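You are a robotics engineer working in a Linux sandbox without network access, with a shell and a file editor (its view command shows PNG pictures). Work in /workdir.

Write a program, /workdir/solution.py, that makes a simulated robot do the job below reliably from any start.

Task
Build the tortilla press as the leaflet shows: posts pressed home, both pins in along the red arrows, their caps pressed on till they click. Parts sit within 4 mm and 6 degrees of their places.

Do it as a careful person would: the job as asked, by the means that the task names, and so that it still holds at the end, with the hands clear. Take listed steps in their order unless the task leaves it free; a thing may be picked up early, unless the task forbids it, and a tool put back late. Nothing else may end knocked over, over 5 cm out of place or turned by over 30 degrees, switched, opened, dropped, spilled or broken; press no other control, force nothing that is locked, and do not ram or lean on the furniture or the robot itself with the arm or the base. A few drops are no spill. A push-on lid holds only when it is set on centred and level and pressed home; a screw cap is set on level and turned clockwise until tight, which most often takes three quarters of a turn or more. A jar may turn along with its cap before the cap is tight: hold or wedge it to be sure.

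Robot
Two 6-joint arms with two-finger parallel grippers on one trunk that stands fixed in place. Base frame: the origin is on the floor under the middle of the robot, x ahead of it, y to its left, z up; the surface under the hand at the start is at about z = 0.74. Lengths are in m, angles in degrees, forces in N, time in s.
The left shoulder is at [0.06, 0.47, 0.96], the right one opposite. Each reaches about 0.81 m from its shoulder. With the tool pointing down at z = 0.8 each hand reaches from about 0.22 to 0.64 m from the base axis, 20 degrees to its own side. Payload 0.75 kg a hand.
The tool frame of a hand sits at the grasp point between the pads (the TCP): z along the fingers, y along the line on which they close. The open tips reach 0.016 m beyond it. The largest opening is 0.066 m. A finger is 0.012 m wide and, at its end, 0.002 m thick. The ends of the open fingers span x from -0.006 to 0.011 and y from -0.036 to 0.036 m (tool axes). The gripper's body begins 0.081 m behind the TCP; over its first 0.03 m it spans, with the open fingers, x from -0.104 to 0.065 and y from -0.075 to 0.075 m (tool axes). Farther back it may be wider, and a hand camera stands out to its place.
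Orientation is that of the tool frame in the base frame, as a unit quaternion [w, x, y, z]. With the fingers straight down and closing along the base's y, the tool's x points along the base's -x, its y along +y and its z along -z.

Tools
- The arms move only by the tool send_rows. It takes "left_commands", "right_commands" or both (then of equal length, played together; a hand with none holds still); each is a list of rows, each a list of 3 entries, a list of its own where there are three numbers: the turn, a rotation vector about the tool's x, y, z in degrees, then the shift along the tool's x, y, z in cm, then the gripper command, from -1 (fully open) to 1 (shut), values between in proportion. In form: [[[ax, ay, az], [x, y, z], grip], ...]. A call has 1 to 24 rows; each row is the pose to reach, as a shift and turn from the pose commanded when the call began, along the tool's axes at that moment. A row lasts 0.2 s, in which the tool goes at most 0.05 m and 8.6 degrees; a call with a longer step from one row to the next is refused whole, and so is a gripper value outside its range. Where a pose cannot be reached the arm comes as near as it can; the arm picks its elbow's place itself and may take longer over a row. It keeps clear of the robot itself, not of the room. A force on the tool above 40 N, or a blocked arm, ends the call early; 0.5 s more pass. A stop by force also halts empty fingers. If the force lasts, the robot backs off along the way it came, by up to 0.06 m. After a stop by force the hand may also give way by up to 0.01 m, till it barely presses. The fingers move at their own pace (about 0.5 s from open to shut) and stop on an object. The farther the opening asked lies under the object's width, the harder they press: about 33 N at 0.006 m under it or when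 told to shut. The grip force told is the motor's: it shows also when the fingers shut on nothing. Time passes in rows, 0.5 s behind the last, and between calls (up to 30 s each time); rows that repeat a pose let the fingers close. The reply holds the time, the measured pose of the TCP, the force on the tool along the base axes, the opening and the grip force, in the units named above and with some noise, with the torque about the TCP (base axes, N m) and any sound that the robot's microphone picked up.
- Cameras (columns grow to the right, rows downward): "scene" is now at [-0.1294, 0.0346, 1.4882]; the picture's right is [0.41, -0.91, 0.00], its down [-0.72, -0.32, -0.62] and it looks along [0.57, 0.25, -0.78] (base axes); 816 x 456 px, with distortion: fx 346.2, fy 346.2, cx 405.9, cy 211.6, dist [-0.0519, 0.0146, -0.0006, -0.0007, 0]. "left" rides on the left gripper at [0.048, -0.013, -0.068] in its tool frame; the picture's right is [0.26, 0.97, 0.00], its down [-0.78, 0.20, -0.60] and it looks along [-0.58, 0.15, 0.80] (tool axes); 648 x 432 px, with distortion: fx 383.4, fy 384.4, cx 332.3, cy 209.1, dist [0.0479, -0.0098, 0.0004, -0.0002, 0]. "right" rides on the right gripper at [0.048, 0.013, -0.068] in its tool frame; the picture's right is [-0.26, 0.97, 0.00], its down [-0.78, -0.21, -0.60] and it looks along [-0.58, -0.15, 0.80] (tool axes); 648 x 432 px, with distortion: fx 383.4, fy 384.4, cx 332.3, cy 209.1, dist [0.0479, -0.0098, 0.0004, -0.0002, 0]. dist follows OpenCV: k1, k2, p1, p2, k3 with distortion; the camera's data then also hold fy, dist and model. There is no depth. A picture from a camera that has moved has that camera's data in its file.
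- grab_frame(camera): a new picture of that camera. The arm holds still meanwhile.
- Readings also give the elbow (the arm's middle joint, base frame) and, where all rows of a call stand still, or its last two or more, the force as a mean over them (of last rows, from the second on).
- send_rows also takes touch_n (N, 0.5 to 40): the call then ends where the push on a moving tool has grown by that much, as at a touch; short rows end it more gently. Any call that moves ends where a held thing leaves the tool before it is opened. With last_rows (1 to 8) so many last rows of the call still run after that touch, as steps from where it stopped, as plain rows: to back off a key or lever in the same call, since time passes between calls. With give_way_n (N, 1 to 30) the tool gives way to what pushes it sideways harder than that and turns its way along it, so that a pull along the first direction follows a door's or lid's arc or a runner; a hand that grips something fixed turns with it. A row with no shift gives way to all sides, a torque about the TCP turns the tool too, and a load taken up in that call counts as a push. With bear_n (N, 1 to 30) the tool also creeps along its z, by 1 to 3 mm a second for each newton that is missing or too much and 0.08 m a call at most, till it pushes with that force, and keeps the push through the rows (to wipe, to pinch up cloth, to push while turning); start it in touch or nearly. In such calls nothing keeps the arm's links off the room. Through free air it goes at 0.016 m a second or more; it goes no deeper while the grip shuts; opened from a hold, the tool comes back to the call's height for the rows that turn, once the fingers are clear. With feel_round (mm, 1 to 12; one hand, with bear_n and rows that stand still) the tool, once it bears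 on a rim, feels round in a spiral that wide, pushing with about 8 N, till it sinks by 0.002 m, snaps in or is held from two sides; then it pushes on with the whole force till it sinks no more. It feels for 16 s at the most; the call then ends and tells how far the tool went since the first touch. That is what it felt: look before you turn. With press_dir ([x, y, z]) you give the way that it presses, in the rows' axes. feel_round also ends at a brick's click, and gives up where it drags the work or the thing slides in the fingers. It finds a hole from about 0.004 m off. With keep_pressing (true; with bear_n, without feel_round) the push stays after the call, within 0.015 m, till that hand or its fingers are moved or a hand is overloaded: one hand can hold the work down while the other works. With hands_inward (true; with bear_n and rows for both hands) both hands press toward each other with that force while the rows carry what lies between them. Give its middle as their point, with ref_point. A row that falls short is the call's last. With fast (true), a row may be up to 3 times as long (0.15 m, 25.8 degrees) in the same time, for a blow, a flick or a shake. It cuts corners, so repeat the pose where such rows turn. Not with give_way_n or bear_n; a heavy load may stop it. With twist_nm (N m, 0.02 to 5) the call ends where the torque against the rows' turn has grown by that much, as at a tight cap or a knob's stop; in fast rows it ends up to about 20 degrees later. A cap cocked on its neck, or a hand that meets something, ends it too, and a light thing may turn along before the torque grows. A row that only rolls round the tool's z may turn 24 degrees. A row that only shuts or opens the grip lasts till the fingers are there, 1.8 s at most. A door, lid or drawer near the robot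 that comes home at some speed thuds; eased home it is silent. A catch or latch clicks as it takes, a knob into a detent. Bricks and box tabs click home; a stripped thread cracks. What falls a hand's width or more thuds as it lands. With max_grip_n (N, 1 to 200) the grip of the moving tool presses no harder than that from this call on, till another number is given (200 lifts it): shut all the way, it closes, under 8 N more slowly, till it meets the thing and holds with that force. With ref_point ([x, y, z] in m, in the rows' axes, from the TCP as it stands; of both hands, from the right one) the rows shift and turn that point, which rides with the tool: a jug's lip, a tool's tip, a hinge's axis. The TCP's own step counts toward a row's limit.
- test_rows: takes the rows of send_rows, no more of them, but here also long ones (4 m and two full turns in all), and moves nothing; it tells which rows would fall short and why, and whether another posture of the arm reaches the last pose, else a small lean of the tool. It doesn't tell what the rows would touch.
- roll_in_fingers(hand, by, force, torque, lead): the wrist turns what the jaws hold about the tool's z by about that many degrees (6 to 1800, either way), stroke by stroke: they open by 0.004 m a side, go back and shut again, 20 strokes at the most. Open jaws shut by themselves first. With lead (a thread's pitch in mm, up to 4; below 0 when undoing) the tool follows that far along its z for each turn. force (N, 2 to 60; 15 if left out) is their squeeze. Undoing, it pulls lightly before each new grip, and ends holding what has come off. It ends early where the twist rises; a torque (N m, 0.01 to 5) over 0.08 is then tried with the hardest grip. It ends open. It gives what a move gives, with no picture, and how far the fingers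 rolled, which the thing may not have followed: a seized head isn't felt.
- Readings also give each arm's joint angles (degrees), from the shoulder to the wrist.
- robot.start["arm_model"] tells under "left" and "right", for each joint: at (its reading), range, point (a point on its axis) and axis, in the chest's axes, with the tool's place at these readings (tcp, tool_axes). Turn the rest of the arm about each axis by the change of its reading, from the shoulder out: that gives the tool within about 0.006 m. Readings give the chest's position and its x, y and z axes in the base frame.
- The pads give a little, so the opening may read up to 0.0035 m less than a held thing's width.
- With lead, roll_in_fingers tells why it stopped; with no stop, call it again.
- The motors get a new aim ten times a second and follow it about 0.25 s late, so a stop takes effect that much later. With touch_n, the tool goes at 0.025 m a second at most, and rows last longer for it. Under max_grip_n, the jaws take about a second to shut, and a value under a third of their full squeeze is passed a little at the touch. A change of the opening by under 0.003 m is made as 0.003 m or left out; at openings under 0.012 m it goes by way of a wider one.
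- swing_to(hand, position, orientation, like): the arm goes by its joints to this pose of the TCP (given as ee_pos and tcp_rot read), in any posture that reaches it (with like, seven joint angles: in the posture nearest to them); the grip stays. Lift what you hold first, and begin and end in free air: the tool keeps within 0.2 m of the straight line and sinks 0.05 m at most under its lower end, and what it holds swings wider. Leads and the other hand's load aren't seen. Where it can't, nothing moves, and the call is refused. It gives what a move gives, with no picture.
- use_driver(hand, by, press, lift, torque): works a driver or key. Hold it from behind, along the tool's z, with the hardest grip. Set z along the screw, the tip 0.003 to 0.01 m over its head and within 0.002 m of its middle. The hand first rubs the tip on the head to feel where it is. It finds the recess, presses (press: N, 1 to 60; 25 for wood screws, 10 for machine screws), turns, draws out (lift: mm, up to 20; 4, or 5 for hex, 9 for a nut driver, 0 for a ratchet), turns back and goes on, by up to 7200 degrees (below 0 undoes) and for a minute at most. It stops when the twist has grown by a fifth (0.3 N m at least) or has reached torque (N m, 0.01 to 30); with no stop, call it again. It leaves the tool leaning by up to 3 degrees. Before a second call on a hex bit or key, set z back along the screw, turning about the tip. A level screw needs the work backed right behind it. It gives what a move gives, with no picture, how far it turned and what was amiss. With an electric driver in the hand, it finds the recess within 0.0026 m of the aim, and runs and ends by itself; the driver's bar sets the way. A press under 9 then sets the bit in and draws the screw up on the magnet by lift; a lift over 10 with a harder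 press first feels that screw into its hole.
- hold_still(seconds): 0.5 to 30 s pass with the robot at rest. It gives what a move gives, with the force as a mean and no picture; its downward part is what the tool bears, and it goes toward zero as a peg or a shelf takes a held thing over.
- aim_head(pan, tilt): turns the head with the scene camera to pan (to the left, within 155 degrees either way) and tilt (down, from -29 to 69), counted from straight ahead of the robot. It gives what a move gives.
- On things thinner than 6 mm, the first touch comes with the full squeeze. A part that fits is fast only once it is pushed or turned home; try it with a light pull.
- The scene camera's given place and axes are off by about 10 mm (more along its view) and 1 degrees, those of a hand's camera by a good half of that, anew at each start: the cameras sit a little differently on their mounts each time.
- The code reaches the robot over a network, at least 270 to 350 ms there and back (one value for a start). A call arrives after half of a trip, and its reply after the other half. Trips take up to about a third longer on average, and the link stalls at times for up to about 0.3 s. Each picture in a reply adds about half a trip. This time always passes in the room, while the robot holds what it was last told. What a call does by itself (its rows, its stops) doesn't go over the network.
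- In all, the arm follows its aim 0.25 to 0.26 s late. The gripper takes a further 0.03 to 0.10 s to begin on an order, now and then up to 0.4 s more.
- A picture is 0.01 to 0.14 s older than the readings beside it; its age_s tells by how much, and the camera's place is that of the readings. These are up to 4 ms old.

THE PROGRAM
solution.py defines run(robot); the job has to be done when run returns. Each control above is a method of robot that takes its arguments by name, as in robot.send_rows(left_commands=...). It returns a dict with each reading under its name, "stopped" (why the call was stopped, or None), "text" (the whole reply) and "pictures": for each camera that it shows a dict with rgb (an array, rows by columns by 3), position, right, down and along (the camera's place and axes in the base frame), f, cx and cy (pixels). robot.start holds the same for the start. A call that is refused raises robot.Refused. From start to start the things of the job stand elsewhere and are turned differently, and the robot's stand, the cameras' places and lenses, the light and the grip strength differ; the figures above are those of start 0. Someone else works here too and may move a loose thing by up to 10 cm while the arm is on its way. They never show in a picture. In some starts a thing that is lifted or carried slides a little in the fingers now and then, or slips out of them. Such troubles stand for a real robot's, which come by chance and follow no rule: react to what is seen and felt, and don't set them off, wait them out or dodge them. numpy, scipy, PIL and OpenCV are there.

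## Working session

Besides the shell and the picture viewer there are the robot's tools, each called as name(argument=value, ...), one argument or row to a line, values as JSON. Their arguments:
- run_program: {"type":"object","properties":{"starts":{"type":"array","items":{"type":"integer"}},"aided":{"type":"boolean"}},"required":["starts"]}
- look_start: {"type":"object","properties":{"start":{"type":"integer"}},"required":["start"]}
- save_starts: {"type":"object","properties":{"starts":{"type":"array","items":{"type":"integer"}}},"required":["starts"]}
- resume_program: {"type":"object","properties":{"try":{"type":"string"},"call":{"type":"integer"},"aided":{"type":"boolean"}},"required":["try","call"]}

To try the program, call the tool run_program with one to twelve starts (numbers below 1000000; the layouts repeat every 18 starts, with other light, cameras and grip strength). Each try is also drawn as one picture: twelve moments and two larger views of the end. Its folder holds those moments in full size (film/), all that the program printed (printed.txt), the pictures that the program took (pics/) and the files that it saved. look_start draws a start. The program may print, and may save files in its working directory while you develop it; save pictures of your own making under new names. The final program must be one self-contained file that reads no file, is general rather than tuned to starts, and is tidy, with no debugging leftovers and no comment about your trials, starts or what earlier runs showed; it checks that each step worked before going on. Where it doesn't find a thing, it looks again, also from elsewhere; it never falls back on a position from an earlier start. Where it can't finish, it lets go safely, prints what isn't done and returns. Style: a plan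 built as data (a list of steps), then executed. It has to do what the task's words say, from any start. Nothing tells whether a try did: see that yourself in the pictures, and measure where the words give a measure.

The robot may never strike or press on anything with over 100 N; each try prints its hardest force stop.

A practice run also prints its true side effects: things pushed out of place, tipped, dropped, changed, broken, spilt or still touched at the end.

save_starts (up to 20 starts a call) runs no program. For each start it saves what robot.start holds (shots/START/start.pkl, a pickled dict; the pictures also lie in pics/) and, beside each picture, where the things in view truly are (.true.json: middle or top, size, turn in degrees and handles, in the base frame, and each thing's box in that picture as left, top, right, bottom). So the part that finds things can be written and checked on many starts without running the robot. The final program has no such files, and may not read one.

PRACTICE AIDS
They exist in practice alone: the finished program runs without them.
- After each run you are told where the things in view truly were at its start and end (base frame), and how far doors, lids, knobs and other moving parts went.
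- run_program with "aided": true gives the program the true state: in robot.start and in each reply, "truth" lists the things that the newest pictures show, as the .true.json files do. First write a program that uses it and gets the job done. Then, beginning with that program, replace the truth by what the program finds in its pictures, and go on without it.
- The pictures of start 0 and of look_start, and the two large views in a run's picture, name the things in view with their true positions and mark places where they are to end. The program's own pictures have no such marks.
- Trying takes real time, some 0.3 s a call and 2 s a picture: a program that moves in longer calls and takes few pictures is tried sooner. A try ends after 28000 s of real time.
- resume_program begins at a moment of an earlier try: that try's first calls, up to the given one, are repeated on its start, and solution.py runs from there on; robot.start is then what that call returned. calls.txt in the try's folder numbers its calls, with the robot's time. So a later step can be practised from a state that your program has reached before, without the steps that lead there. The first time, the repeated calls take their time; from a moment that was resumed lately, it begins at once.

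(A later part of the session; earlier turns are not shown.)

View /workdir/runs/030_start231/film.png

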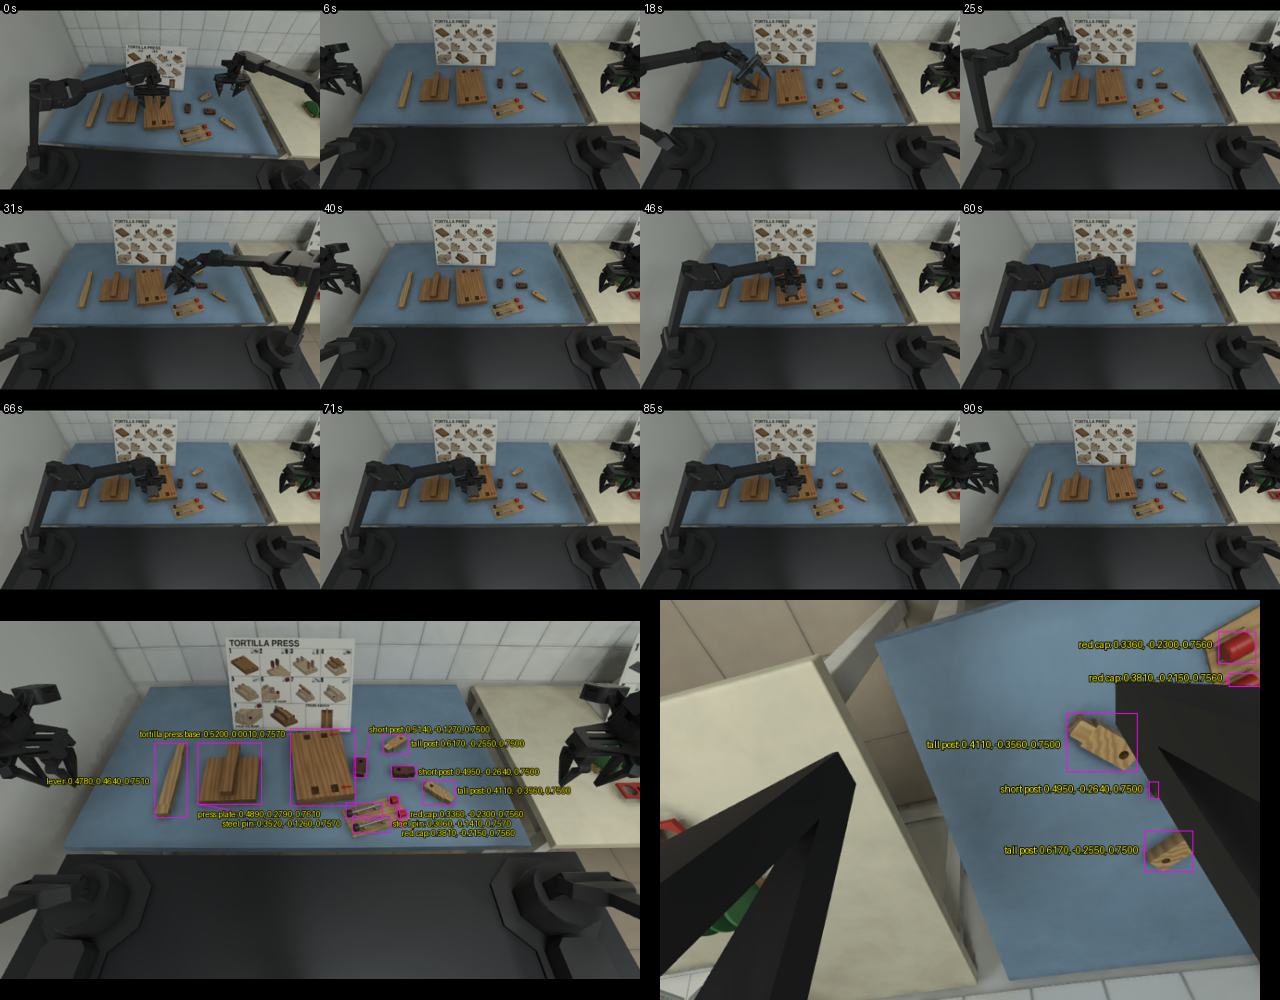

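View /workdir/runs/030_start232/film.png

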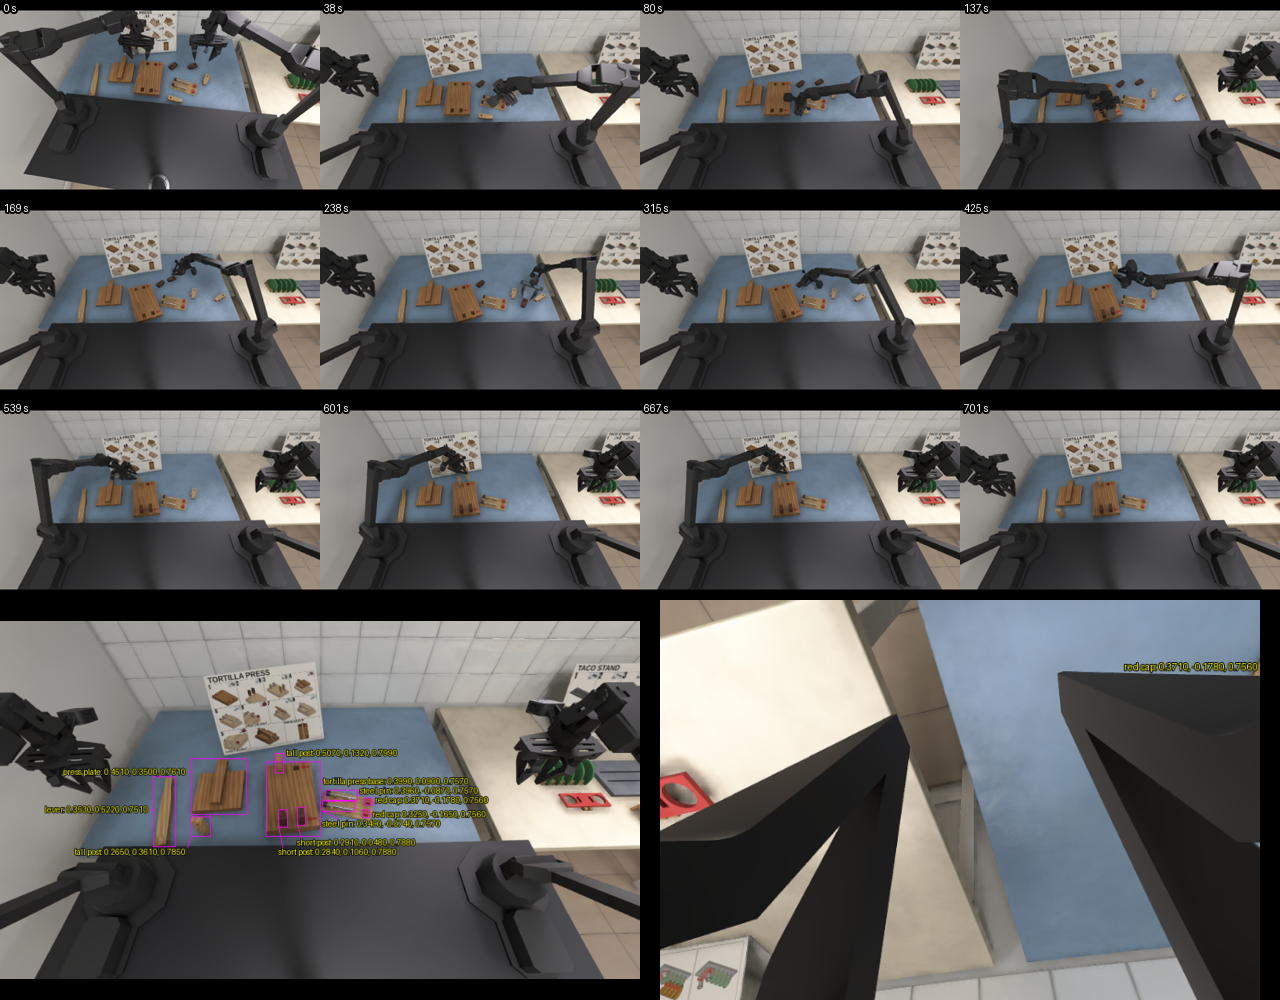

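```bash
cd /workdir && cat src/k_build.py src/l_job.py
```

```text
from j_handle import *

# ---------------------------------------------------------------- building the press

FORCES = (8, 14, 20, 26, 32, 38, 44)
CAP_FORCES, RUN_UP, SHOULDER_TORQUE = (32, 34, 36), 0.007, 12.0
LAID = ('plate', 'lever')
PIN_STAGES = (0.068, 0.049, 0.031, 0.016, 0.0015)
LIGHT_GRIP, FIRM_GRIP = 8, 16
NUDGES = 0.0015 * np.array([(0, 0), (0, 0), (1, 0), (-1, 0), (0, 1), (0, -1)])


def nudges(place):
    """Small shifts across the way in, to try one after the other."""
    return NUDGES @ np.array([np.cross(place.way, Y), Y]) * (place.kind not in LAID)


class Builder(Handler):
    """Sets the parts in their places and checks each."""

    def __init__(self, robot):
        super().__init__(robot)
        self.step, self.attempt = None, 0
        self.at_work, self.entered, self.seats = None, False, {}

    def offset(self, name, place):
        """How far a part is short of its place along the way in, its shift across that, and its turn in degrees."""
        T = self.world.at(name, 'base')
        goal = nearest_goal(place, T)
        off = move(T, place.lead) - move(goal, place.lead)
        return -off @ place.way, off - (off @ place.way) * place.way, gap(T, goal)[1]

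    def standing(self, name, place):
        """How far a part is short of its place, how far aside, and by what angle it is turned."""
        out, across, degrees = self.offset(name, place)
        return out, norm(across), degrees

    def started(self, name, place):
        """Whether a part is in the opening that leads to its place."""
        out, aside, degrees = self.standing(name, place)
        leeway = 0.005 if 'post' in place.kind else 0.012
        return -0.008 < out < place.stroke - 0.003 and aside < leeway and degrees < 10

    def nearly_home(self, name, place):
        return self.standing(name, place)[0] < 0.005

    def in_line(self, name, place, out, aside=np.zeros(3)):
        """The part's pose on the base, in line with its place and that far short of it."""
        return pose(None, aside - out * place.way) @ nearest_goal(place, self.world.at(name, 'base'))

    def tool_for(self, name, place, out, aside=np.zeros(3)):
        return self.world.at('base') @ self.in_line(name, place, out, aside) @ inv(self.world.local[name])

    def way(self, place):
        return self.world.at('base')[:3, :3] @ place.way

    def posts(self):
        return [name for name in self.fitted.values() if 'post' in name]

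    def seat(self, name, place, out, doubt, slack):
        """Notes that a part is led by its hole or socket; the doubt and the slack along it are in mm."""
        world, along = self.world, abs(place.way)
        world.put(name, self.in_line(name, place, out), spread(0.3 + doubt * along, 0.5), 'base', place.kind)
        world.slack[name], self.seats[name] = spread(slack * along, 0), place

    def confirm(self, side, name):
        """A part that is led by its hole is no farther in than home, whatever a picture suggests."""
        super().confirm(side, name)
        if name in self.world.slack and name in self.seats:
            beyond = min(self.standing(name, self.seats[name])[0], 0)
            self.world.local[name] = pose(None, beyond * self.seats[name].way) @ self.world.local[name]

    # -- watching a part go in

    def neighbours(self, name, place):
        """The base and the parts on it that stand near a place."""
        world, point = self.world, move(place.goal, place.lead)
        return ['base'] + [other for other in world.riders('base') if other != name and
                           outside(move(inv(world.local[other]), point), world.shape(other).solids) < 0.07]

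    def inspect(self, cameras, name, place):
        """Looks at a part and at where it belongs."""
        pictures, seen = [self.snap(camera) for camera in cameras], {}
        for other in self.neighbours(name, place) + [name]:
            seen[other] = []
            for picture in pictures:
                seen[other].append(self.spot(picture, other, stays=other == 'base' and True in seen[other]))
        missed = any(there is False and picture.fits['base'].seen > 100
                     for there, picture in zip(seen['base'], pictures))
        if missed and not any(True in seen[other] for other in seen if other == 'base' or other in self.posts()):
            raise Trouble('the base is not where it was')
        if False in seen[name] and True not in seen[name]:
            self.lose_sight(name)
            raise Trouble(f'the {place.kind} is not where it should be')

    def jostled(self, name):
        """After a touch, the base may have shifted and the part slid in the fingers."""
        world = self.world
        world.loosen('base', level(world.at('base'), 0.4, 0.2))
        world.loosen(name, in_fingers(world.local[name], 0.6, 1.2))

    def watch(self, side, name, place):
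        """Brings the free hand's camera to where it tells most about the part. Gives the cameras to look with."""
        world, other = self.world, OTHER[side]
        if world.held(other):
            return [side]
        home = self.tool_for(name, place, 0)
        back = home @ shift(z=-0.03)
        stops = np.array([self.tool_for(name, place, place.stroke / 2), home, back, shift(z=0.02) @ back])
        postures = [q for q in joints_near(side, stops, world.joints(side)) if np.isfinite(q).all()]
        keep_off = [body for q in postures for body in arm_bodies(side, q, 0.05)]
        mouth = move(world.at('base') @ place.goal, place.lead) - 1.15 * place.stroke * self.way(place)
        groups = [[name], [n for n in self.neighbours(name, place) if n == 'base' or n in self.posts()]]
        to_mouth = adjoint(pose(None, -mouth) @ world.at(name))
        known = to_mouth @ world.doubt(name, 'base') @ to_mouth.T + spread(0.2, 0.2)
        if self.arms[other].opening < WIDEST - 0.003:
            self.set_grip(other, WIDEST)
        return [other, side] if self.take_view(other, mouth, groups, keep_off=keep_off, known=known) else [side]

    def line_up(self, side, name, place, out, cameras, aside=np.zeros(3)):
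        """Looks and corrects until a part stands in line with its place, that far short of it."""
        world = self.world
        for _ in range(3):
            self.inspect(cameras, name, place)
            T = self.tool_for(name, place, out, aside)
            distance, degrees = gap(world.at(side), T)
            far = distance > 0.004 or degrees > 2
            if far:
                self.line(side, T, 0.04)
            self.settle(side, T, move(world.local[name], place.lead), self.way(place))
            if not far:
                return

    # -- the stages of setting a part in

    def offer(self, names, place, sides):
        """Fetches a part and holds it just short of its place."""
        side, name, posture = self.bring(names, place, sides)
        self.park(OTHER[side])
        self.go(side, posture)
        self.inspect([side], name, place)
        self.at_work, self.entered = (side, name, place), False
        self.line(side, self.tool_for(name, place, place.stroke + 0.008))
        if place.kind in ROUND_PARTS:
            self.inspect(self.watch(side, name, place)[:1], name, place)
        return side, name, self.watch(side, name, place)

    def take_hold(self, name, sides, grasps, costs=0.0, push=np.zeros(3)):
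        """Shuts one of the hands on a part that is on the base, with room to push it that far. Gives hand and grasp."""
        world, T = self.world, self.world.at(name)
        frames = T @ SPINS if KIT[name] in ROUND_PARTS else T[None]

        def stops(at):
            return np.concatenate([pick_stops(at)[:3], [pose(None, push) @ at]])

        around = self.bodies([name, *world.empty_hands()])
        choices = {side: self.choose(side, frames, grasps, stops, [OPEN_BY] * 3 + [LET_GO_BY], around, costs)
                   for side in sides if not world.held(side)}
        side = min(choices, key=lambda side: choices[side].costs.min(), default=None)
        if not side or not np.isfinite(choices[side].costs.min()):
            raise NoWay(f'there is no way to take hold of the {KIT[name]} on the base')
        g = choices[side].costs.argmin()
        self.park(OTHER[side])
        world.reframe(name, inv(T) @ frames[choices[side].frames[g]])
        self.close_on(side, name, grasps.only(g), choices[side].postures[g])
        return side, grasps.only(g)

    def regrip(self, name, place, sides, by_tips=False):
        """Takes hold of a part that is in its opening or, lest the fingers slide, sets their shut tips on its end."""
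        grasps = (PRODS if by_tips else GRASPS)[place.kind]
        push = max(self.standing(name, place)[0] - 0.002, 0) * self.way(place)
        costs = slant(grasps, place) + pressing(place, pose(None, push) @ self.world.at(name) @ grasps.poses)
        side, grasp = self.take_hold(name, sides, grasps, costs + 0.4 * self.rng.random(len(grasps.costs)), push)
        self.hold(side, name, grasp)
        return side

    def begin(self, place, sides=tuple(SIDES)):
        """Gets a part into a hand at its place, newly offered or taken hold of again. Gives hand, part and cameras."""
        world = self.world
        names = [name for name, kind in KIT.items() if kind == place.kind and name not in self.fitted.values()]
        self.take_stock()
        self.find_missing()
        self.make_out(names)
        for name in names:
            if world.parent[name] not in SIDES and self.started(name, place):
                by_tips = place.kind not in ('pin', *LAID) and self.nearly_home(name, place) and self.attempt % 2
                side = self.regrip(name, place, sides, by_tips)
                self.at_work, self.entered = (side, name, place), True
                return side, name, self.watch(side, name, place)
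        self.centre_base(9 / (1 + 3 * self.attempt))
        if place.kind == 'plate':
            self.lift_and_centre(names[0], place)
        return self.offer(names, place, sides)

    def advance(self, side, name, place, out, force=1.0, aside=np.zeros(3), sway=0.0):
        """Moves a part along the way in, swaying if it has to find a slot. Gives the force that it meets."""
        depths = np.linspace(self.standing(name, place)[0], out, 7)[1:-1] if sway else ()
        via = [self.tool_for(name, place, depth, (-1) ** i * sway * X) for i, depth in enumerate(depths)]
        self.line(side, self.tool_for(name, place, out, aside), 0.01 if sway else 0.025, via,
                  free=False, force=-force * self.way(place))
        self.jostled(name)
        return -self.arms[side].force @ self.way(place) * (self.standing(name, place)[0] > out + 0.0005)

    def try_entering(self, side, name, place, cameras, aside, sway):
        """Moves a lined-up part a little way in. A post that hangs on its bevel is helped on with a firmer push."""
        depth = place.stroke - 0.009
        if place.kind != 'pin' or self.advance(side, name, place, place.stroke - 0.004, 0.5, aside) < 6:
            self.advance(side, name, place, depth, 0.5, aside, sway)
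        self.inspect(cameras, name, place)
        out, off, _ = self.standing(name, place)
        if 'post' in place.kind and 0.0006 < place.stroke - out <= 0.0045 and off < 0.002:
            self.advance(side, name, place, out - 0.002, 10)
            self.inspect(cameras, name, place)
        self.entered = self.standing(name, place)[0] < place.stroke - 0.0045

    def enter(self, side, name, place, cameras):
        """Gets the leading end of the part into its opening. Gives the cameras that now watch it.

        After a miss, it is aimed a little against the way that it veered."""
        veer = np.zeros(3)
        for attempt, nudge in enumerate(nudges(place)):
            if self.entered:
                break
            if attempt % 2:
                cameras = self.watch(side, name, place) if not self.world.held(OTHER[side]) else cameras
            aside, sway = nudge - veer, min(0.001 * (attempt + 1), 0.0025) * (place.kind in LAID)
            self.line_up(side, name, place, place.stroke + 0.0035, cameras, aside)
            self.try_entering(side, name, place, cameras, aside, sway)
            if not self.entered:
                veer = np.clip((self.offset(name, place)[1] - aside) / 2, -0.001, 0.001)
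                self.line(side, pose(None, -0.006 * self.way(place)) @ self.world.at(side), free=False)
                self.jostled(name)
        if not self.entered:
            raise Trouble(f'the {place.kind} does not go in')
        return cameras

    def loads(self, work, force):
        """For each hand, where it stands and the force to meet.

        A shoulder is weak about its upright axis. Pushing ahead as well relieves it, and down keeps the base put."""
        loads = {}
        for side, name, place in work:
            T, push = self.tool_for(name, place, self.standing(name, place)[0]), force * self.way(place)
            reach = T[:3, 3] - shoulder(side)
            excess = max(abs(np.cross(reach, push)[2]) - SHOULDER_TORQUE, 0)
            loads[side] = T, -push - excess / max(abs(reach[1]), 0.3) * (X - 0.7 * Z)
        return loads

    def press(self, work, most=FORCES[-1]):
        """Presses parts toward their places, harder each time, till something snaps home. Gives whether it did."""
        for force in FORCES:
            if 'snap' in self.heard or force > most or self.push(self.loads(work, force))['stopped']:
                break
        self.relax(*[side for side, _, _ in work])
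        return 'snap' in self.heard

    def press_briskly(self, work, force):
        """Presses a tight cap on in one go after a short run-up. Gives whether it clicked."""
        (side, _, place), loads = work[0], self.loads(work, force)
        self.line(side, pose(None, -RUN_UP * self.way(place)) @ self.world.at(side), free=False)
        self.push(loads, 2)
        self.relax(*loads)
        return 'snap' in self.heard

    def leave(self, side, name, place):
        """Lets go of a part that is in its opening."""
        out = self.standing(name, place)[0]
        self.let_go(side, 'base')
        if place.kind not in LAID:
            self.seat(name, place, out, 2, 12 if place.kind == 'pin' else 4)

    def finish(self, cameras, short):
        """Lets go and checks that the part sits in its place."""
        (side, name, place), self.at_work = self.at_work, None
        self.leave(side, name, place)
        self.inspect(cameras, name, place)
        out, aside, degrees = self.standing(name, place)
        if out > short or aside > 0.0022 or degrees > 4:
            raise Trouble(f'the {place.kind} is {1000 * out:.1f} mm short of its place and {1000 * aside:.1f} mm aside')
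        self.fitted[self.step] = name

    # -- the steps of the leaflet

    def fit_post(self, places):
        """Presses a post into whichever of two sockets is empty and harder to get at."""
        world = self.world
        empty = [place for place in places if not any(self.started(name, place) for name in self.posts())]
        names = [name for name in world.kind if KIT[name] == places[0].kind]
        loose = [world.at(name)[:3, 3] for name in names if world.parent[name] is None]
        begun = [place for place in empty for name in names if self.started(name, place)]
        source = shoulder(nearer_side(np.mean(loose or [-Y], 0)))
        place = max(begun or empty, key=lambda place: abs((world.at('base') @ place.goal)[1, 3] - source[1]))
        if not begun:
            self.heard = ''
        side, name, cameras = self.begin(place)
        cameras = self.enter(side, name, place, cameras)
        self.advance(side, name, place, 0)
        snapped = self.press([(side, name, place)])
        self.finish(cameras, 0.003 if snapped else 0.0005)
        self.seat(name, place, 0, 0, 0)

    def lay(self, place):
        """Lays the plate or the lever down with its end between two posts."""
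        side, name, cameras = self.begin(place)
        cameras = self.enter(side, name, place, cameras)
        self.advance(side, name, place, 0.004, 0)
        self.inspect(cameras, name, place)
        lead = move(self.world.local[name], place.lead)
        self.settle(side, self.tool_for(name, place, 0.004), lead, Z, tries=3, free=False)
        self.advance(side, name, place, -0.001, self.arms[side].weight + 1.5)
        self.finish(cameras, 0.002)
        self.world.slack[name] = spread(np.array([0.5, 1.5, 0.3]), np.array([0.3, 0.3, 0.7]))

    def steady(self, side, place):
        """Holds the post at the far end of a pin's way, so that the base stays put. Gives whether it can."""
        far_end = move(place.goal, place.lead)
        post = min(self.posts(), key=lambda name: norm(self.world.local[name][:3, 3] - far_end))
        try:
            self.take_hold(post, [side], GRASPS[KIT[post]])
        except NoWay:
            return False
        return True

    def fit_pin(self, place):
        """Slides a pin through in a light grip that lets it line up. If it sticks, the other hand holds the press."""
        side, name, cameras = self.begin(place)
        stuck, steadied = 2 * self.entered, False
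        cameras = self.enter(side, name, place, cameras)
        for attempt, aside in enumerate(nudges(place)):
            if stuck + attempt >= 2 and not steadied:
                steadied = self.steady(OTHER[side], place)
            self.set_grip(side, 0, FIRM_GRIP if steadied else LIGHT_GRIP)
            stages = [out for out in PIN_STAGES if out < self.standing(name, place)[0] - 0.003]
            if all(self.advance(side, name, place, out, 1.5, aside) < (14 if steadied else 7) for out in stages):
                break
            self.advance(side, name, place, self.standing(name, place)[0] + 0.004, 0)
            self.inspect(cameras, name, place)
        if steadied:
            self.back_off(OTHER[side], self.arms[OTHER[side]].opening + LET_GO_BY)
        self.finish(cameras, 0.009)

    def fit_cap(self, place, pin_step, pin_place):
        """Presses a cap on with one hand while the other backs the pin's head."""
        world, pin = self.world, self.fitted[pin_step]
        side, name, cameras = self.begin(place, [nearer_side(move(world.at('base'), X))])
        if not self.entered:
            self.heard = ''
            self.line_up(side, name, place, place.stroke + 0.005, cameras)
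        backer = self.regrip(pin, pin_place, [OTHER[side]], self.arms[side].width < KNOB)
        self.arms[backer].weight = 0.0
        self.advance(backer, pin, pin_place, 0, 2)
        self.enter(side, name, place, [side, backer])
        self.advance(side, name, place, 0.002)
        work = (side, name, place), (backer, pin, pin_place)
        clicked = self.press(work, CAP_FORCES[0])
        for force in np.add(CAP_FORCES, min(2 * self.attempt, 6)):
            clicked = clicked or self.nearly_home(name, place) and self.press_briskly(work, force)
        if not clicked:
            raise Trouble('the cap did not click')
        world.loosen('base', level(world.at('base'), 2, 1))
        self.fitted[self.step], self.at_work = name, None
        self.leave(side, name, place)
        self.leave(backer, pin, pin_place)

    def check_press(self, places):
        """Looks the finished press over, from as many sides as it takes to see every part."""
        world, unseen = self.world, list(self.fitted.values())[::-1]
        self.take_stock()
        for side in 4 * list(SIDES):
            self.set_grip(side, WIDEST)
            name = min(unseen[:3], key=lambda name: norm(world.at(name)[:3, 3] - shoulder(side)))
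            if self.take_view(side, move(world.at(name), world.shape(name).middle), [[name], unseen], (0.24, 0.3)):
                seen = self.look(side, 'base', *self.fitted.values())
                unseen = [name for name in unseen if not seen[name]]
            self.park(side)
            if not unseen:
                break
        for label, name in self.fitted.items():
            standings = [self.standing(name, place) for place in places if place.kind == KIT[name]]
            out, aside, degrees = min(standings, key=lambda standing: standing[1])
            if name in unseen or np.hypot(out, aside) > 0.004 or degrees > 6:
                raise Trouble(f'the {label} is not seen in its place')

    # -- mishaps

    def recover(self):
        """After a mishap: what is in its opening is let go there, what isn't is drawn back, and so are empty hands."""
        world = self.world
        for side in SIDES:
            name = world.held(side)
            if name in self.fitted.values():
                self.let_go(side, 'base')
            elif not name and clearance(self.moving(side, world.joints(side)[None]), self.bodies([side]))[0] < 0.012:
                self.back_off(side, min(self.arms[side].opening + LET_GO_BY, WIDEST))
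        if self.at_work:
            (side, name, place), self.at_work = self.at_work, None
            if world.held(side) != name:
                self.back_off(side, 0.03)
            elif self.entered and place.kind not in LAID and self.standing(name, place)[0] < place.stroke - 0.004:
                self.leave(side, name, place)
            else:
                clear = place.stroke + (0.043 if place.kind in LAID else 0.012)
                back = max(clear - self.standing(name, place)[0], 0.012)
                self.line(side, pose(None, -back * self.way(place)) @ world.at(side), free=False)

    def lay_down_and_forget(self):
        """When a step keeps failing, a held part may lie otherwise than thought: it is set down, to be found anew."""
        for name in filter(None, map(self.world.held, SIDES)):
            self.set_aside(name, ())
            self.lose_sight(name)

    def empty_hand(self, side):
        """Sets down what a hand still holds, at last on whatever is beneath it, and takes the hand out of the way."""
        world, name = self.world, self.world.held(side)
        if name and self.attempt < 2:
            self.set_aside(name, ())
        elif name:
            lower = shift(z=-np.arange(0, 0.4, 0.002)) @ world.at(side)
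            room = clearance([(lower @ world.local[name], world.shape(name))], self.bodies([side]))
            self.line(side, lower[np.argmax(room < 0)], 0.03, free=False, force=(self.arms[side].weight + 1.5) * Z)
            self.let_go(side)
        self.park(side)
from k_build import *

# ---------------------------------------------------------------- the job


def sockets(kind, y):
    return [Place(kind, shift(x, y, DECK), -Z, TENON, (0, 0, -TENON)) for x in (-SOCKET_X, SOCKET_X)]


def hinge(kind, y):
    """The places of the pin and of its cap at a pair of posts."""
    head = shift(-SOCKET_X - 0.01, y, DECK + POST_HOLE[kind])
    return Place('pin', head, X, SHAFT, (SHAFT, 0, 0)), Place('cap', head @ shift(SHAFT - 0.014), -X, 0.014, (0, 0, 0))


SHORT_SOCKETS, TALL_SOCKETS = sockets('short post', SOCKET_Y), sockets('tall post', -SOCKET_Y)
PLATE = Place('plate', shift(z=DECK), -Z, 0.028, (0, SOCKET_Y, 0.02))
LEVER = Place('lever', shift(0, -SOCKET_Y, DECK + RIB_TOP), -Z, 0.028, (0, 0, 0.011))
PLATE_PIN, PLATE_CAP = hinge('short post', SOCKET_Y)
LEVER_PIN, LEVER_CAP = hinge('tall post', -SOCKET_Y)
PLACES = [*SHORT_SOCKETS, *TALL_SOCKETS, PLATE, LEVER, PLATE_PIN, PLATE_CAP, LEVER_PIN, LEVER_CAP]

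# Each step: its name, what the builder does, and with what.
PLAN = [
    ('find the kit', Builder.survey),
    ('bring the base within reach', Builder.centre_base),
    ('first short post', Builder.fit_post, SHORT_SOCKETS),
    ('second short post', Builder.fit_post, SHORT_SOCKETS),
    ('first tall post', Builder.fit_post, TALL_SOCKETS),
    ('second tall post', Builder.fit_post, TALL_SOCKETS),
    ('plate', Builder.lay, PLATE),
    ('plate pin', Builder.fit_pin, PLATE_PIN),
    ('plate cap', Builder.fit_cap, PLATE_CAP, 'plate pin', PLATE_PIN),
    ('lever', Builder.lay, LEVER),
    ('lever pin', Builder.fit_pin, LEVER_PIN),
    ('lever cap', Builder.fit_cap, LEVER_CAP, 'lever pin', LEVER_PIN),
    ('look the press over', Builder.check_press, PLACES),
]
GIVE_UP = [('let go', Builder.recover)] + [(f'clear the {side} hand', Builder.empty_hand, side) for side in SIDES]
TRIES = 7


def carry_out(builder, label, action, *arguments):
    """Tries a step until it has worked, or too often. Gives whether it has."""
    for attempt in range(TRIES):
        builder.step, builder.attempt = label, attempt
        try:
            if attempt:
                builder.recover()
            if attempt == TRIES // 2:
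                builder.lay_down_and_forget()
            action(builder, *arguments)
            return True
        except Exception as trouble:
            print(f'{label}: {trouble}')
    return False


def build(builder, steps):
    for done, step in enumerate(steps):
        if not carry_out(builder, *step):
            for way_out in GIVE_UP:
                carry_out(builder, *way_out)
            print('Not done:', ', '.join(label for label, *_ in steps[done:]))
            return
    print('The press is built.')


def run(robot):
    build(Builder(robot), PLAN)
```

```bash
cd /workdir && cat src/j_handle.py
```

```text
from i_plan import *

# ---------------------------------------------------------------- handling parts

SET_DOWN_COST, PASS_COST = 3.0, 3.5
AJAR = 0.03
BASE_SPOT, BASE_LEEWAY = np.array([0.385, -0.005]), np.array([0.02, 0.026])
WALL_GRASPS = pinches((0, 0, DECK - 0.005), 'x', np.arange(160, 201, 10), 0.007, 0.033)


def nearer_side(point):
    return min(SIDES, key=lambda side: norm(point - shoulder(side)))


def dragged(T, grip, shifts, steps=6):
    """Poses of the base while a point on it is drawn by each of the shifts, and the rest trails along."""
    path = [np.tile(T, (len(shifts), 1, 1))]
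    for _ in range(steps):
        point = move(path[-1], grip)
        spin = np.cross(point - path[-1][:, :3, 3], shifts / steps)[:, 2] / (grip[:2] @ grip[:2] + 0.0095)
        path.append(pose(None, point + shifts / steps) @ Rz(np.degrees(spin)) @ pose(None, -point) @ path[-1])


class Handler(Planner):
    """Picks parts up, sets them down, passes them from hand to hand and slides them on the table."""

    def __init__(self, robot):
        super().__init__(robot)
        self.fitted = {}

    def confirm(self, side, name):
        """Makes sure with the hand's camera that a part is about where it is thought to be."""
        world, kind, picture = self.world, KIT[name], self.snap(side)
        before, parent = world.at(name), world.parent[name]
        posts = [other for other in world.riders('base') if parent == 'base' and 'post' in other and other != name]
        parent_seen = parent in FLAT and any([self.spot(picture, other) for other in (parent, *posts)])
        seen = self.spot(picture, name)
        if parent is None and (seen is False or seen and kind not in ROUND_PARTS and picture.fits[name].share < 0.7):
            if self.find(picture, name, True):
                seen = True
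                world.reframe(name, inv(world.at(name)) @ likest(kind, world.at(name), before))
        if seen is False and not (name in world.slack and parent_seen):
            self.lose_sight(name)
            raise Trouble(f'the {kind} is not where it was')
        distance, degrees = gap(before, world.at(name))
        if distance > 0.015 or degrees > 12:
            raise Trouble(f'the {kind} lies otherwise than expected')

    def lose_sight(self, name):
        """A loose part that isn't where it was thought to be has to be searched for anew."""
        if name not in ('base', *self.fitted.values()) and self.world.parent[name] not in SIDES:
            self.world.forget(name)

    def close_on(self, side, name, grasp, posture):
        """Goes by way of a posture to a grasp on a thing and shuts the fingers on it."""
        world, G, width = self.world, grasp.poses[0], grasp.widths[0]
        self.set_grip(side, width + OPEN_BY)
        self.go(side, posture)
        self.confirm(side, name)
        self.line(side, world.at(name) @ G @ shift(z=-0.022))
        self.confirm(side, name)
        T = world.at(name) @ G
        self.line(side, T, 0.04, free=False)
        self.settle(side, T, PAD, within=0.0012, tries=2, free=False)
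        self.set_grip(side, 0)
        least, most = -0.004, 0.005 if name == 'base' else 0.002
        if KIT[name] in ROUND_PARTS and width:
            least, most = -0.0022, 0.0002
        if not least < self.arms[side].opening - width < most:
            self.back_off(side, width + OPEN_BY)
            self.lose_sight(name)
            raise Trouble(f'the fingers did not close squarely on the {KIT[name]}')

    def hold(self, side, name, grasp):
        """From now on the part rides with the hand, squared up between the pads."""
        T, G, arm = self.world.at(name, side), grasp.poses[0], self.arms[side]
        point = move(T @ G, PAD)
        T = pose(None, point * (1, 0, 1)) @ aligned(T[:3, :3] @ G[:3, 1], Y) @ pose(None, -point) @ T
        self.world.put(name, T, in_fingers(T, 1.5, 2.5) + spread(0.3, 0.3), side, KIT[name])
        arm.width, arm.weight = arm.opening, WEIGHT.get(KIT[name], 0.0)

    def back_off(self, side, opening):
        self.set_grip(side, opening)
        self.line(side, self.world.at(side) @ shift(z=-0.03), 0.04, free=False)
        self.line(side, shift(z=0.02) @ self.world.at(side), free=False)

    def let_go(self, side, onto=None):
        """Opens the hand on what it holds and draws back."""
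        world, arm, name = self.world, self.arms[side], self.world.held(side)
        self.relax(side)
        world.attach(name, onto)
        world.loosen(name, level(world.at(name), 1, 0.7, 0.7, 0.7, world.shape(name).middle))
        arm.weight = 0.0
        self.back_off(side, arm.opening + LET_GO_BY)

    def pick(self, side, name, grasp, frame, posture):
        self.park(OTHER[side])
        self.world.reframe(name, inv(self.world.at(name)) @ frame)
        self.close_on(side, name, grasp, posture)
        self.hold(side, name, grasp)
        if self.overburdened(side) and self.world.at(name)[2, 3] < TABLE + 0.005:
            self.haul_in(side, name)
        self.line(side, shift(z=0.045) @ self.world.at(side), free=False)
        self.look(side, name)

    def haul(self, side, ignore=()):
        """Tool poses along the best free way on the table to where the shoulder can lift what it holds, if any."""
        heading, length = grid(np.arange(0, 360, 10), np.arange(0.02, 0.17, 0.02))
        shifts = np.linspace(0, 1, 9)[:, None, None] * move(Rz(heading), X) * length[:, None]
        tools = pose(None, shifts) @ self.world.at(side)
        q = joints_near(side, tools, self.world.joints(side))
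        light = np.flatnonzero(burden(side, q[-1], self.arms[side].weight) < LIFTABLE - 0.3)
        obstacles = self.bodies([side, *ignore])
        room = np.array([clearance(self.moving(side, stage[light]), obstacles, False) for stage in q])
        costs = length[light] + 8 * np.clip(0.015 - room, 0, None).mean(0)
        free = (room[1:] > np.clip(room[0] - 0.002, -0.001, 0.004)).all(0)
        return tools[:, light[free][costs[free].argmin()]] if free.any() else ()

    def haul_in(self, side, name):
        """Slides a heavy part toward the shoulder before it is lifted. A loose part in its way is moved first."""
        world, way, cleared = self.world, self.haul(side), self.haul(side, self.loose_parts())
        if len(way):
            force = self.arms[side].weight * Z - 1.5 * unit((way[-1] - way[0])[:3, 3])
            self.line(side, shift(z=0.003) @ way[-1], 0.04, free=False, force=force)
        elif len(cleared):
            swept = [(T @ world.local[name], world.shape(name)) for T in cleared]
            self.let_go(side)
            self.clear_away(swept)
            raise Trouble(f'the {KIT[name]} was hemmed in')

    def set_down(self, side, name, spot, posture):
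        """Sets a held part down at a spot on the table."""
        world = self.world
        self.park(OTHER[side])
        self.go(side, posture)
        self.look(side, name)
        T = spot @ inv(world.local[name])
        self.line(side, shift(z=0.006) @ T)
        self.line(side, shift(z=-0.001) @ T, 0.02, free=False, force=(self.arms[side].weight + 1.5) * Z)
        spot = pose(None, (world.at(name) - spot)[:3, 3] * (1, 1, 0)) @ spot
        self.let_go(side)
        world.put(name, spot, level(spot, 2, 3, 0.3, 0.3), None, KIT[name])
        self.confirm(side, name)

    def pass_over(self, giver, name, giver_posture, frame, grasp, posture):
        """One hand holds a part out and the other takes it."""
        world, taker = self.world, OTHER[giver]
        self.park(taker)
        self.go(giver, giver_posture)
        self.line(giver, tool_at(giver, giver_posture))
        self.look(giver, name)
        world.reframe(name, frame)
        self.close_on(taker, name, grasp, posture)
        self.hold(taker, name, grasp)
        self.arms[giver].weight = 0.0
        self.set_grip(giver, self.arms[giver].opening + LET_GO_BY)
        self.line(giver, world.at(giver) @ shift(z=-0.05), 0.04)
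        self.look(taker, name)

    def transfers(self, name, starts, ends):
        """The cheapest way to change a grasp: cost, the hand and grasp to begin with, and what to do once it is held.

        The starts give each hand's grasps and their costs; the ends give what each of the part's grasps then costs."""
        kind, options = KIT[name], [(np.inf, None, None, None)]
        if kind != 'pin':
            cost, *how = self.by_table(name, starts, ends)
            if how:
                side, g, spot, posture = how
                options.append((cost + SET_DOWN_COST, side, g, partial(self.set_down, side, name, spot, posture)))
        for side, (held, costs) in starts.items():
            if kind != 'plate' and OTHER[side] in ends:
                cost, *way = self.by_air(name, side, held, costs, ends[OTHER[side]])
                if way:
                    options.append((cost + PASS_COST, side, way[0], partial(self.pass_over, side, name, *way[1:])))
        return min(options, key=lambda option: option[0])

    def stepping_stones(self, grasps, ends):
        """Costs of grasps to go by where no single change leads to a wanted one: those that leave room for it."""
        pads = move(grasps.poses, PAD)
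        room = norm(pads[:, None] - pads[np.isfinite(list(ends.values())).any(0)], axis=-1).max(1)
        return {side: 3 * self.rng.random(len(pads)) + 100 * np.clip(0.03 - room, 0, None) for side in SIDES}

    def held_by(self, name, G):
        """Describes a held part by the one of its equivalent frames in which the tool is at G."""
        self.world.reframe(name, inv(G @ self.world.local[name]))

    def pick_for(self, names, ends):
        """Picks up one of the named parts, so that it gets most easily to one of the wanted grasps."""
        grasps = GRASPS[KIT[names[0]]]
        self.make_out(names)
        free = self.world.empty_hands()
        picks = {(name, side): self.picks(side, name, grasps) for name in names for side in free}
        options = [((choice.costs + ends[side]).min(), name, side, (choice.costs + ends[side]).argmin())
                   for (name, side), choice in picks.items() if side in ends]
        ease = {name: min(picks[name, side].costs.min() for side in free) for name in names}
        name = min(names, key=ease.get)
        if min(options, default=[np.inf])[0] > 5.5:
            if ease[name] > 4.5 and self.draw_in(name):
                return
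            cost, side, g, _ = self.transfers(name, {side: (grasps, picks[name, side].costs) for side in free}, ends)
            options.append((cost, name, side, g))
            options += [(picks[name, side].costs.min() + 30, name, side, picks[name, side].costs.argmin())
                        for side in free]
        cost, name, side, g = min(options, key=lambda option: option[0])
        if np.isfinite(cost):
            self.pick(side, name, grasps.only(g), picks[name, side].frames[g], picks[name, side].postures[g])
        elif not self.make_room(name):
            raise Trouble(f'there is no way to pick up the {KIT[name]}')

    def bring(self, names, place, sides):
        """Gets one of the named parts into one of the hands, held so that it can be set in its place."""
        world, grasps = self.world, GRASPS[place.kind]
        ends = {side: self.placings(side, names[0], grasps, place).costs for side in sides}
        if not any(np.isfinite(costs).any() for costs in ends.values()):
            raise Trouble(f'the place for the {place.kind} is out of reach')
        for rounds in range(9):
            name = next((name for name in names if world.parent[name] in SIDES), None)
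            if not name:
                self.pick_for(names, ends)
                continue
            side, held = world.parent[name], self.holding(world.parent[name])
            choice = self.placings(side, name, held.only(0), place)
            direct = choice.costs[0] if side in sides else np.inf
            if direct > 6 + rounds:
                starts = {side: (held, held.costs)}
                cost, _, g, how = self.transfers(name, starts, ends)
                if not np.isfinite(min(cost, direct)):
                    cost, _, g, how = self.transfers(name, starts, self.stepping_stones(grasps, ends))
                if cost < direct - rounds:
                    self.held_by(name, held.poses[g])
                    how()
                    continue
            if np.isfinite(direct):
                return side, name, choice.postures[0]
        raise Trouble(f'there is no way to get a good hold of the {place.kind}')

    def fingertip_places(self, side, name):
        """Tool poses with the shut pads on top of a lying part, the easiest first, and their costs."""
        T, shape = self.world.at(name), self.world.shape(name)
        size = np.ptp(shape.points, axis=0)
        along, near, azimuth, tilt = grid([0, -0.3, 0.3], [0, 0.009], np.arange(0, 360, 15), [-20, 0, 20, 35, 44, 50])
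        points = move(T, shape.middle + along[:, None] * size * (size == size.max()))
        points += near[:, None] * unit(shoulder(side) - points) * (KIT[name] not in ROUND_PARTS)
        points[:, 2] = move(T, shape.points)[:, 2].max() + 0.005 * np.sin(np.radians(abs(tilt)))
        # Only the pads have grip: the hand leans so that they touch, and not the bare side of the fingers.
        touches = pose(None, points) @ Rz(azimuth) @ Ry(180 - tilt) @ Rz(180) @ shift(-PAD[0], 0, -TIP)
        extra = 3 * abs(along) + 200 * near + self.rng.random(len(tilt))
        stops = np.stack([shift(z=0.04) @ touches, touches])
        costs = self.rate(side, stops, [[AJAR], [0]], self.around(name), extra, len(tilt))[0]
        best = np.argsort(costs)[:min(30, np.isfinite(costs).sum())]
        return touches[best], extra[best]

    def useful_shifts(self, side, name):
        """Shifts by which a part can slide on the table, and how hard it would then be to pick up."""
        T, shape = self.world.at(name), self.world.shape(name)
        middle, obstacles = move(T, shape.middle), self.around(name)
        heading, length = grid(np.arange(0, 360, 15), [0.04, 0.08, 0.13])
        shifts = move(Rz(heading), X) * length[:, None]
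        room = np.array([clearance([(pose(None, share * shifts) @ T, shape)], obstacles, False)
                         for share in np.linspace(0, 1, 9)])
        inside = self.inside_edge(middle + shifts)
        fine = (room[1:] > np.clip(room[0] - 0.002, -0.001, 0.006)).all(0)
        fine &= inside > min(self.inside_edge(middle) - 0.001, 0.025)
        costs = 25 * np.clip(norm((middle + shifts - shoulder(side))[:, :2], axis=1) - 0.5, 0, None) + 8 * length
        costs += 80 * np.clip(0.03 - room[-1], 0, None) + 40 * np.clip(0.04 - inside, 0, None)
        picks = [self.picks(side, name, GRASPS[KIT[name]], pose(None, 0.85 * v) @ T).costs.min() for v in shifts[fine]]
        return shifts[fine], costs[fine] + np.minimum(picks, 6)

    def tipping(self, name, touches, shifts):
        """What it costs to draw a part by a point so near its leading edge that it would rather tip than slide."""
        points = move(self.world.at(name), self.world.shape(name).points)
        outline = ConvexHull(points[:, :2]).equations
        lowest_edge = PAD[0] * (1 - np.sign(touches[:, 2, 0].round(2)))
        bearing = move(touches @ shift(lowest_edge, 0, TIP), np.zeros(3)) + 0.6 * np.ptp(points[:, 2]) * unit(shifts)
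        return 600 * np.clip((bearing[:, :2] @ outline[:, :2].T + outline[:, 2]).max(1) + 0.003, 0, 0.012)

    def draw_in(self, name):
        """Slides a part that lies too far off or too close to others, with a fingertip on its top."""
        world, shape, T = self.world, self.world.shape(name), self.world.at(name)
        options = []
        for side in world.empty_hands() if world.parent[name] is None else ():
            touches, awkward = self.fingertip_places(side, name)
            shifts, costs = self.useful_shifts(side, name) if len(touches) else ((), ())
            if len(shifts):
                t, s = grid(range(len(touches)), range(len(shifts)))
                drawn = [pose(None, share * shifts[s]) @ touches[t] for share in (0, 0.5, 1)]
                extra = awkward[t] + costs[s] + self.tipping(name, touches[t], shifts[s])
                costs, postures = self.rate(side, np.stack([shift(z=0.04) @ touches[t], *drawn]),
                                            [[AJAR], [0], [0], [0]], self.around(name), extra)
                i = costs.argmin()
                options.append((costs[i], side, touches[t[i]], shifts[s[i]], postures[i]))
        cost, *how = min(options, key=lambda option: option[0], default=[np.inf])
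        if not np.isfinite(cost):
            return False
        side, touch, way, posture = how
        self.park(OTHER[side])
        self.set_grip(side, AJAR)
        self.go(side, posture)
        self.confirm(side, name)
        self.set_grip(side, 0)
        touch = pose(None, move(world.at(name), shape.middle) - move(T, shape.middle)) @ touch
        self.line(side, shift(z=0.005) @ touch)
        self.settle(side, shift(z=0.005) @ touch, within=0.0015, tries=2)
        push = 8 + 2 * WEIGHT.get(KIT[name], 0.0)
        self.line(side, touch, free=False, force=push * Z)
        self.line(side, pose(None, way) @ touch, 0.04, free=False, force=push * (Z - 0.5 * unit(way)))
        self.line(side, shift(z=0.05) @ world.at(side), free=False)
        self.set_grip(side, AJAR)
        T = pose(None, 0.85 * way) @ world.at(name)
        world.put(name, T, level(T, 12, 10, 0.3, 0.3, shape.middle), None, KIT[name])
        picture = self.snap(side)
        if not (self.spot(picture, name) and picture.fits[name].share > 0.75 or self.find(picture, name, True)):
            self.lose_sight(name)
            raise Trouble(f'the {KIT[name]} did not come along')
        return True

    # -- bringing the base to where both hands reach all round it

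    def off_centre(self, T):
        return T[..., :2, 3] - (max(BASE_SPOT[0], self.table[0, 0] + 0.118), BASE_SPOT[1])

    def base_cost(self, T):
        return np.sum((self.off_centre(T) / BASE_LEEWAY) ** 2, -1) + (T[..., 0, 0] * SOCKET_Y / BASE_LEEWAY[1]) ** 2

    def loose_parts(self):
        return [name for name in self.world.kind if name not in (*FLAT, 'plate') and self.world.parent[name] is None]

    def base_grips(self):
        """Ways to hold the base: by the wall between two empty sockets, or by a post that stands in it."""
        world, grips = self.world, []
        for y in (-SOCKET_Y, SOCKET_Y):
            posts = [name for name in world.riders('base') if 'post' in name and world.local[name][1, 3] * y > 0]
            by_posts = [(name, world.local[name], GRASPS[KIT[name]]) for name in posts]
            grips += by_posts or [('base', shift(y=y), WALL_GRASPS)]
        return [(name, T[:3, 3], grasps._replace(poses=T @ grasps.poses)) for name, T, grasps in grips]

    def best_slide(self, rating, ignore=()):
        """The slide of the base that is rated best: its cost, its path, the hand, the grasp and the first posture."""
        world, shape = self.world, SHAPES['base']
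        T, obstacles = world.at('base'), self.bodies(['base', *world.riders('base'), *ignore, *SIDES])
        posts = [(world.at(name), world.shape(name)) for name in self.loose_parts()
                 if 'post' in name and name not in ignore]
        shifts = np.c_[tuple(grid(np.arange(-0.18, 0.1, 0.015), np.arange(-0.12, 0.121, 0.015), [0]))]
        options, now = [], rating(T[None])[0]
        for name, point, grasps in self.base_grips():
            paths = dragged(T, point, shifts)
            costs = rating(paths[-1]) + 10 * norm(shifts, axis=1)
            some = np.flatnonzero((costs < now - 0.8) & (paths[-1, :, 0, 3] > min(T[0, 3], self.table[0, 0] + 0.11)))
            for bodies, wanted in [(obstacles, 0.012)] + [([post], 0.032) for post in posts]:
                if len(some):
                    room = np.array([clearance([(path[some], shape)], bodies, False) for path in paths])
                    some = some[(room[1:] > np.clip(room[0] - 0.001, 0, wanted)).all(0)]
            options += [(costs[i], paths[:, i], name, grasps) for i in some[np.argsort(costs[some])][:60:2]]
        for cost, path, name, grasps in sorted(options, key=lambda option: option[0]):
            def stops(at):
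                end = path[-1] @ inv(T) @ at
                return np.concatenate([pick_stops(at)[:3], [end, end @ shift(z=-0.03)]])

            around = self.bodies([name, *ignore, *SIDES])
            choices = {side: self.choose(side, T[None], grasps, stops, [OPEN_BY] * 5, around)
                       for side in world.empty_hands()}
            side = min(choices, key=lambda side: choices[side].costs.min())
            g = choices[side].costs.argmin()
            if choices[side].costs[g] < 6:
                return cost, path, side, grasps.only(g), choices[side].postures[g]
        return (now,)

    def set_aside(self, name, keep_off):
        """Puts a part somewhere on the table that is clear of the given bodies."""
        grasps = GRASPS[KIT[name]]
        any_grasp = {side: grasps.costs for side in SIDES}
        if self.world.parent[name] not in SIDES:
            self.pick_for([name], any_grasp)
        side = self.world.parent[name]
        if side in SIDES:
            held = self.holding(side)
            _, *how = self.by_table(name, {side: (held, held.costs)}, any_grasp, keep_off, anyhow=True)
            if not how:
                raise Trouble(f'there is no room to set the {KIT[name]} aside')
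            self.held_by(name, held.poses[how[1]])
            self.set_down(side, name, *how[2:])

    def clear_away(self, swept):
        """Sets aside the loose part that is most in the way of the given bodies."""
        room = {name: clearance([(self.world.at(name)[None], self.world.shape(name))], swept, False)[0]
                for name in self.loose_parts()}
        self.set_aside(min(room, key=room.get), swept)

    def stand_aside(self, side):
        """Takes a hand out of the way; what it holds stays as level as it is."""
        if self.world.held(side):
            ahead = self.world.joints(side) * (0, 1, 1, 1, 1, 1)
            aside = pose(tool_at(side, ahead)[:3, :3], (0.45, -SIDES[side] * 0.37, 0.9))
            self.go(side, joints_near(side, aside, ahead))
        self.park(side)

    def slide_base(self, path, side, grasp, posture):
        """Draws the base along a path and looks where it and the other things then are."""
        world = self.world
        self.stand_aside(OTHER[side])
        self.close_on(side, 'base', grasp, posture)
        G = world.at(side, 'base')
        drag = -7 * unit((path[-1] @ G - path[0] @ G)[:3, 3])
        self.line(side, path[-1] @ G, 0.04, free=False, force=drag, via=path[1:-1] @ G)
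        self.relax(side)
        T = world.at(side) @ inv(G)
        T = shift(T[0, 3], T[1, 3], TABLE) @ Rz(np.degrees(np.arctan2(T[1, 0], T[0, 0])))
        world.put('base', T, level(T, 3, 3, 0.3, 0.1, G[:3, 3]), None, 'base')
        self.back_off(side, grasp.widths[0] + LET_GO_BY)
        self.look(side, 'base')
        self.take_stock()

    def centre_base(self, bearable=2.5, aside=0.0):
        """Slides the base to the middle, or that far aside of it, after clearing away loose parts in its way."""
        world = self.world

        def rating(T):
            return self.base_cost(shift(y=-aside) @ T)

        for _ in range(6):
            if rating(world.at('base')) < bearable or any(map(self.overburdened, SIDES)):
                return
            self.find_missing()
            cost, *slide = self.best_slide(rating)
            loose = self.loose_parts() * (not any(map(world.held, SIDES)))
            free_cost, *free_slide = self.best_slide(rating, loose)
            if free_cost < cost - min(bearable, 2.5):
                self.clear_away([(T, SHAPES['base']) for T in free_slide[0]])
            elif slide:
                self.slide_base(*slide)
            else:
                return

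    def lift_and_centre(self, name, place):
        """Where no hand can take a part straight to its place, one lifts it while the other slides the base nearer."""
        world, grasps, base = self.world, GRASPS[place.kind], self.world.at('base')
        direct = (self.picks(side, name, grasps).costs + self.placings(side, name, grasps, place).costs
                  for side in SIDES)
        if world.parent[name] in SIDES or min(map(min, direct)) < 6:
            return
        aside = 0.02 * np.sign(world.at(name)[1, 3])
        world.local['base'] = shift(*(-0.7 * self.off_centre(shift(y=-aside) @ base))) @ base
        ends = {side: self.placings(side, name, grasps, place).costs for side in SIDES}
        world.local['base'] = base
        for _ in range(3):
            if world.parent[name] not in SIDES:
                self.pick_for([name], ends)
                self.centre_base(1, aside)

    def make_room(self, name):
        """Slides the base away from a part that can't be got at beside it. Gives whether it did."""
        part = [(self.world.at(name), self.world.shape(name))]
        _, *slide = self.best_slide(lambda T: -200 * clearance([(T, SHAPES['base'])], part, False))
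        if slide:
            self.slide_base(*slide)
        return bool(slide)
```

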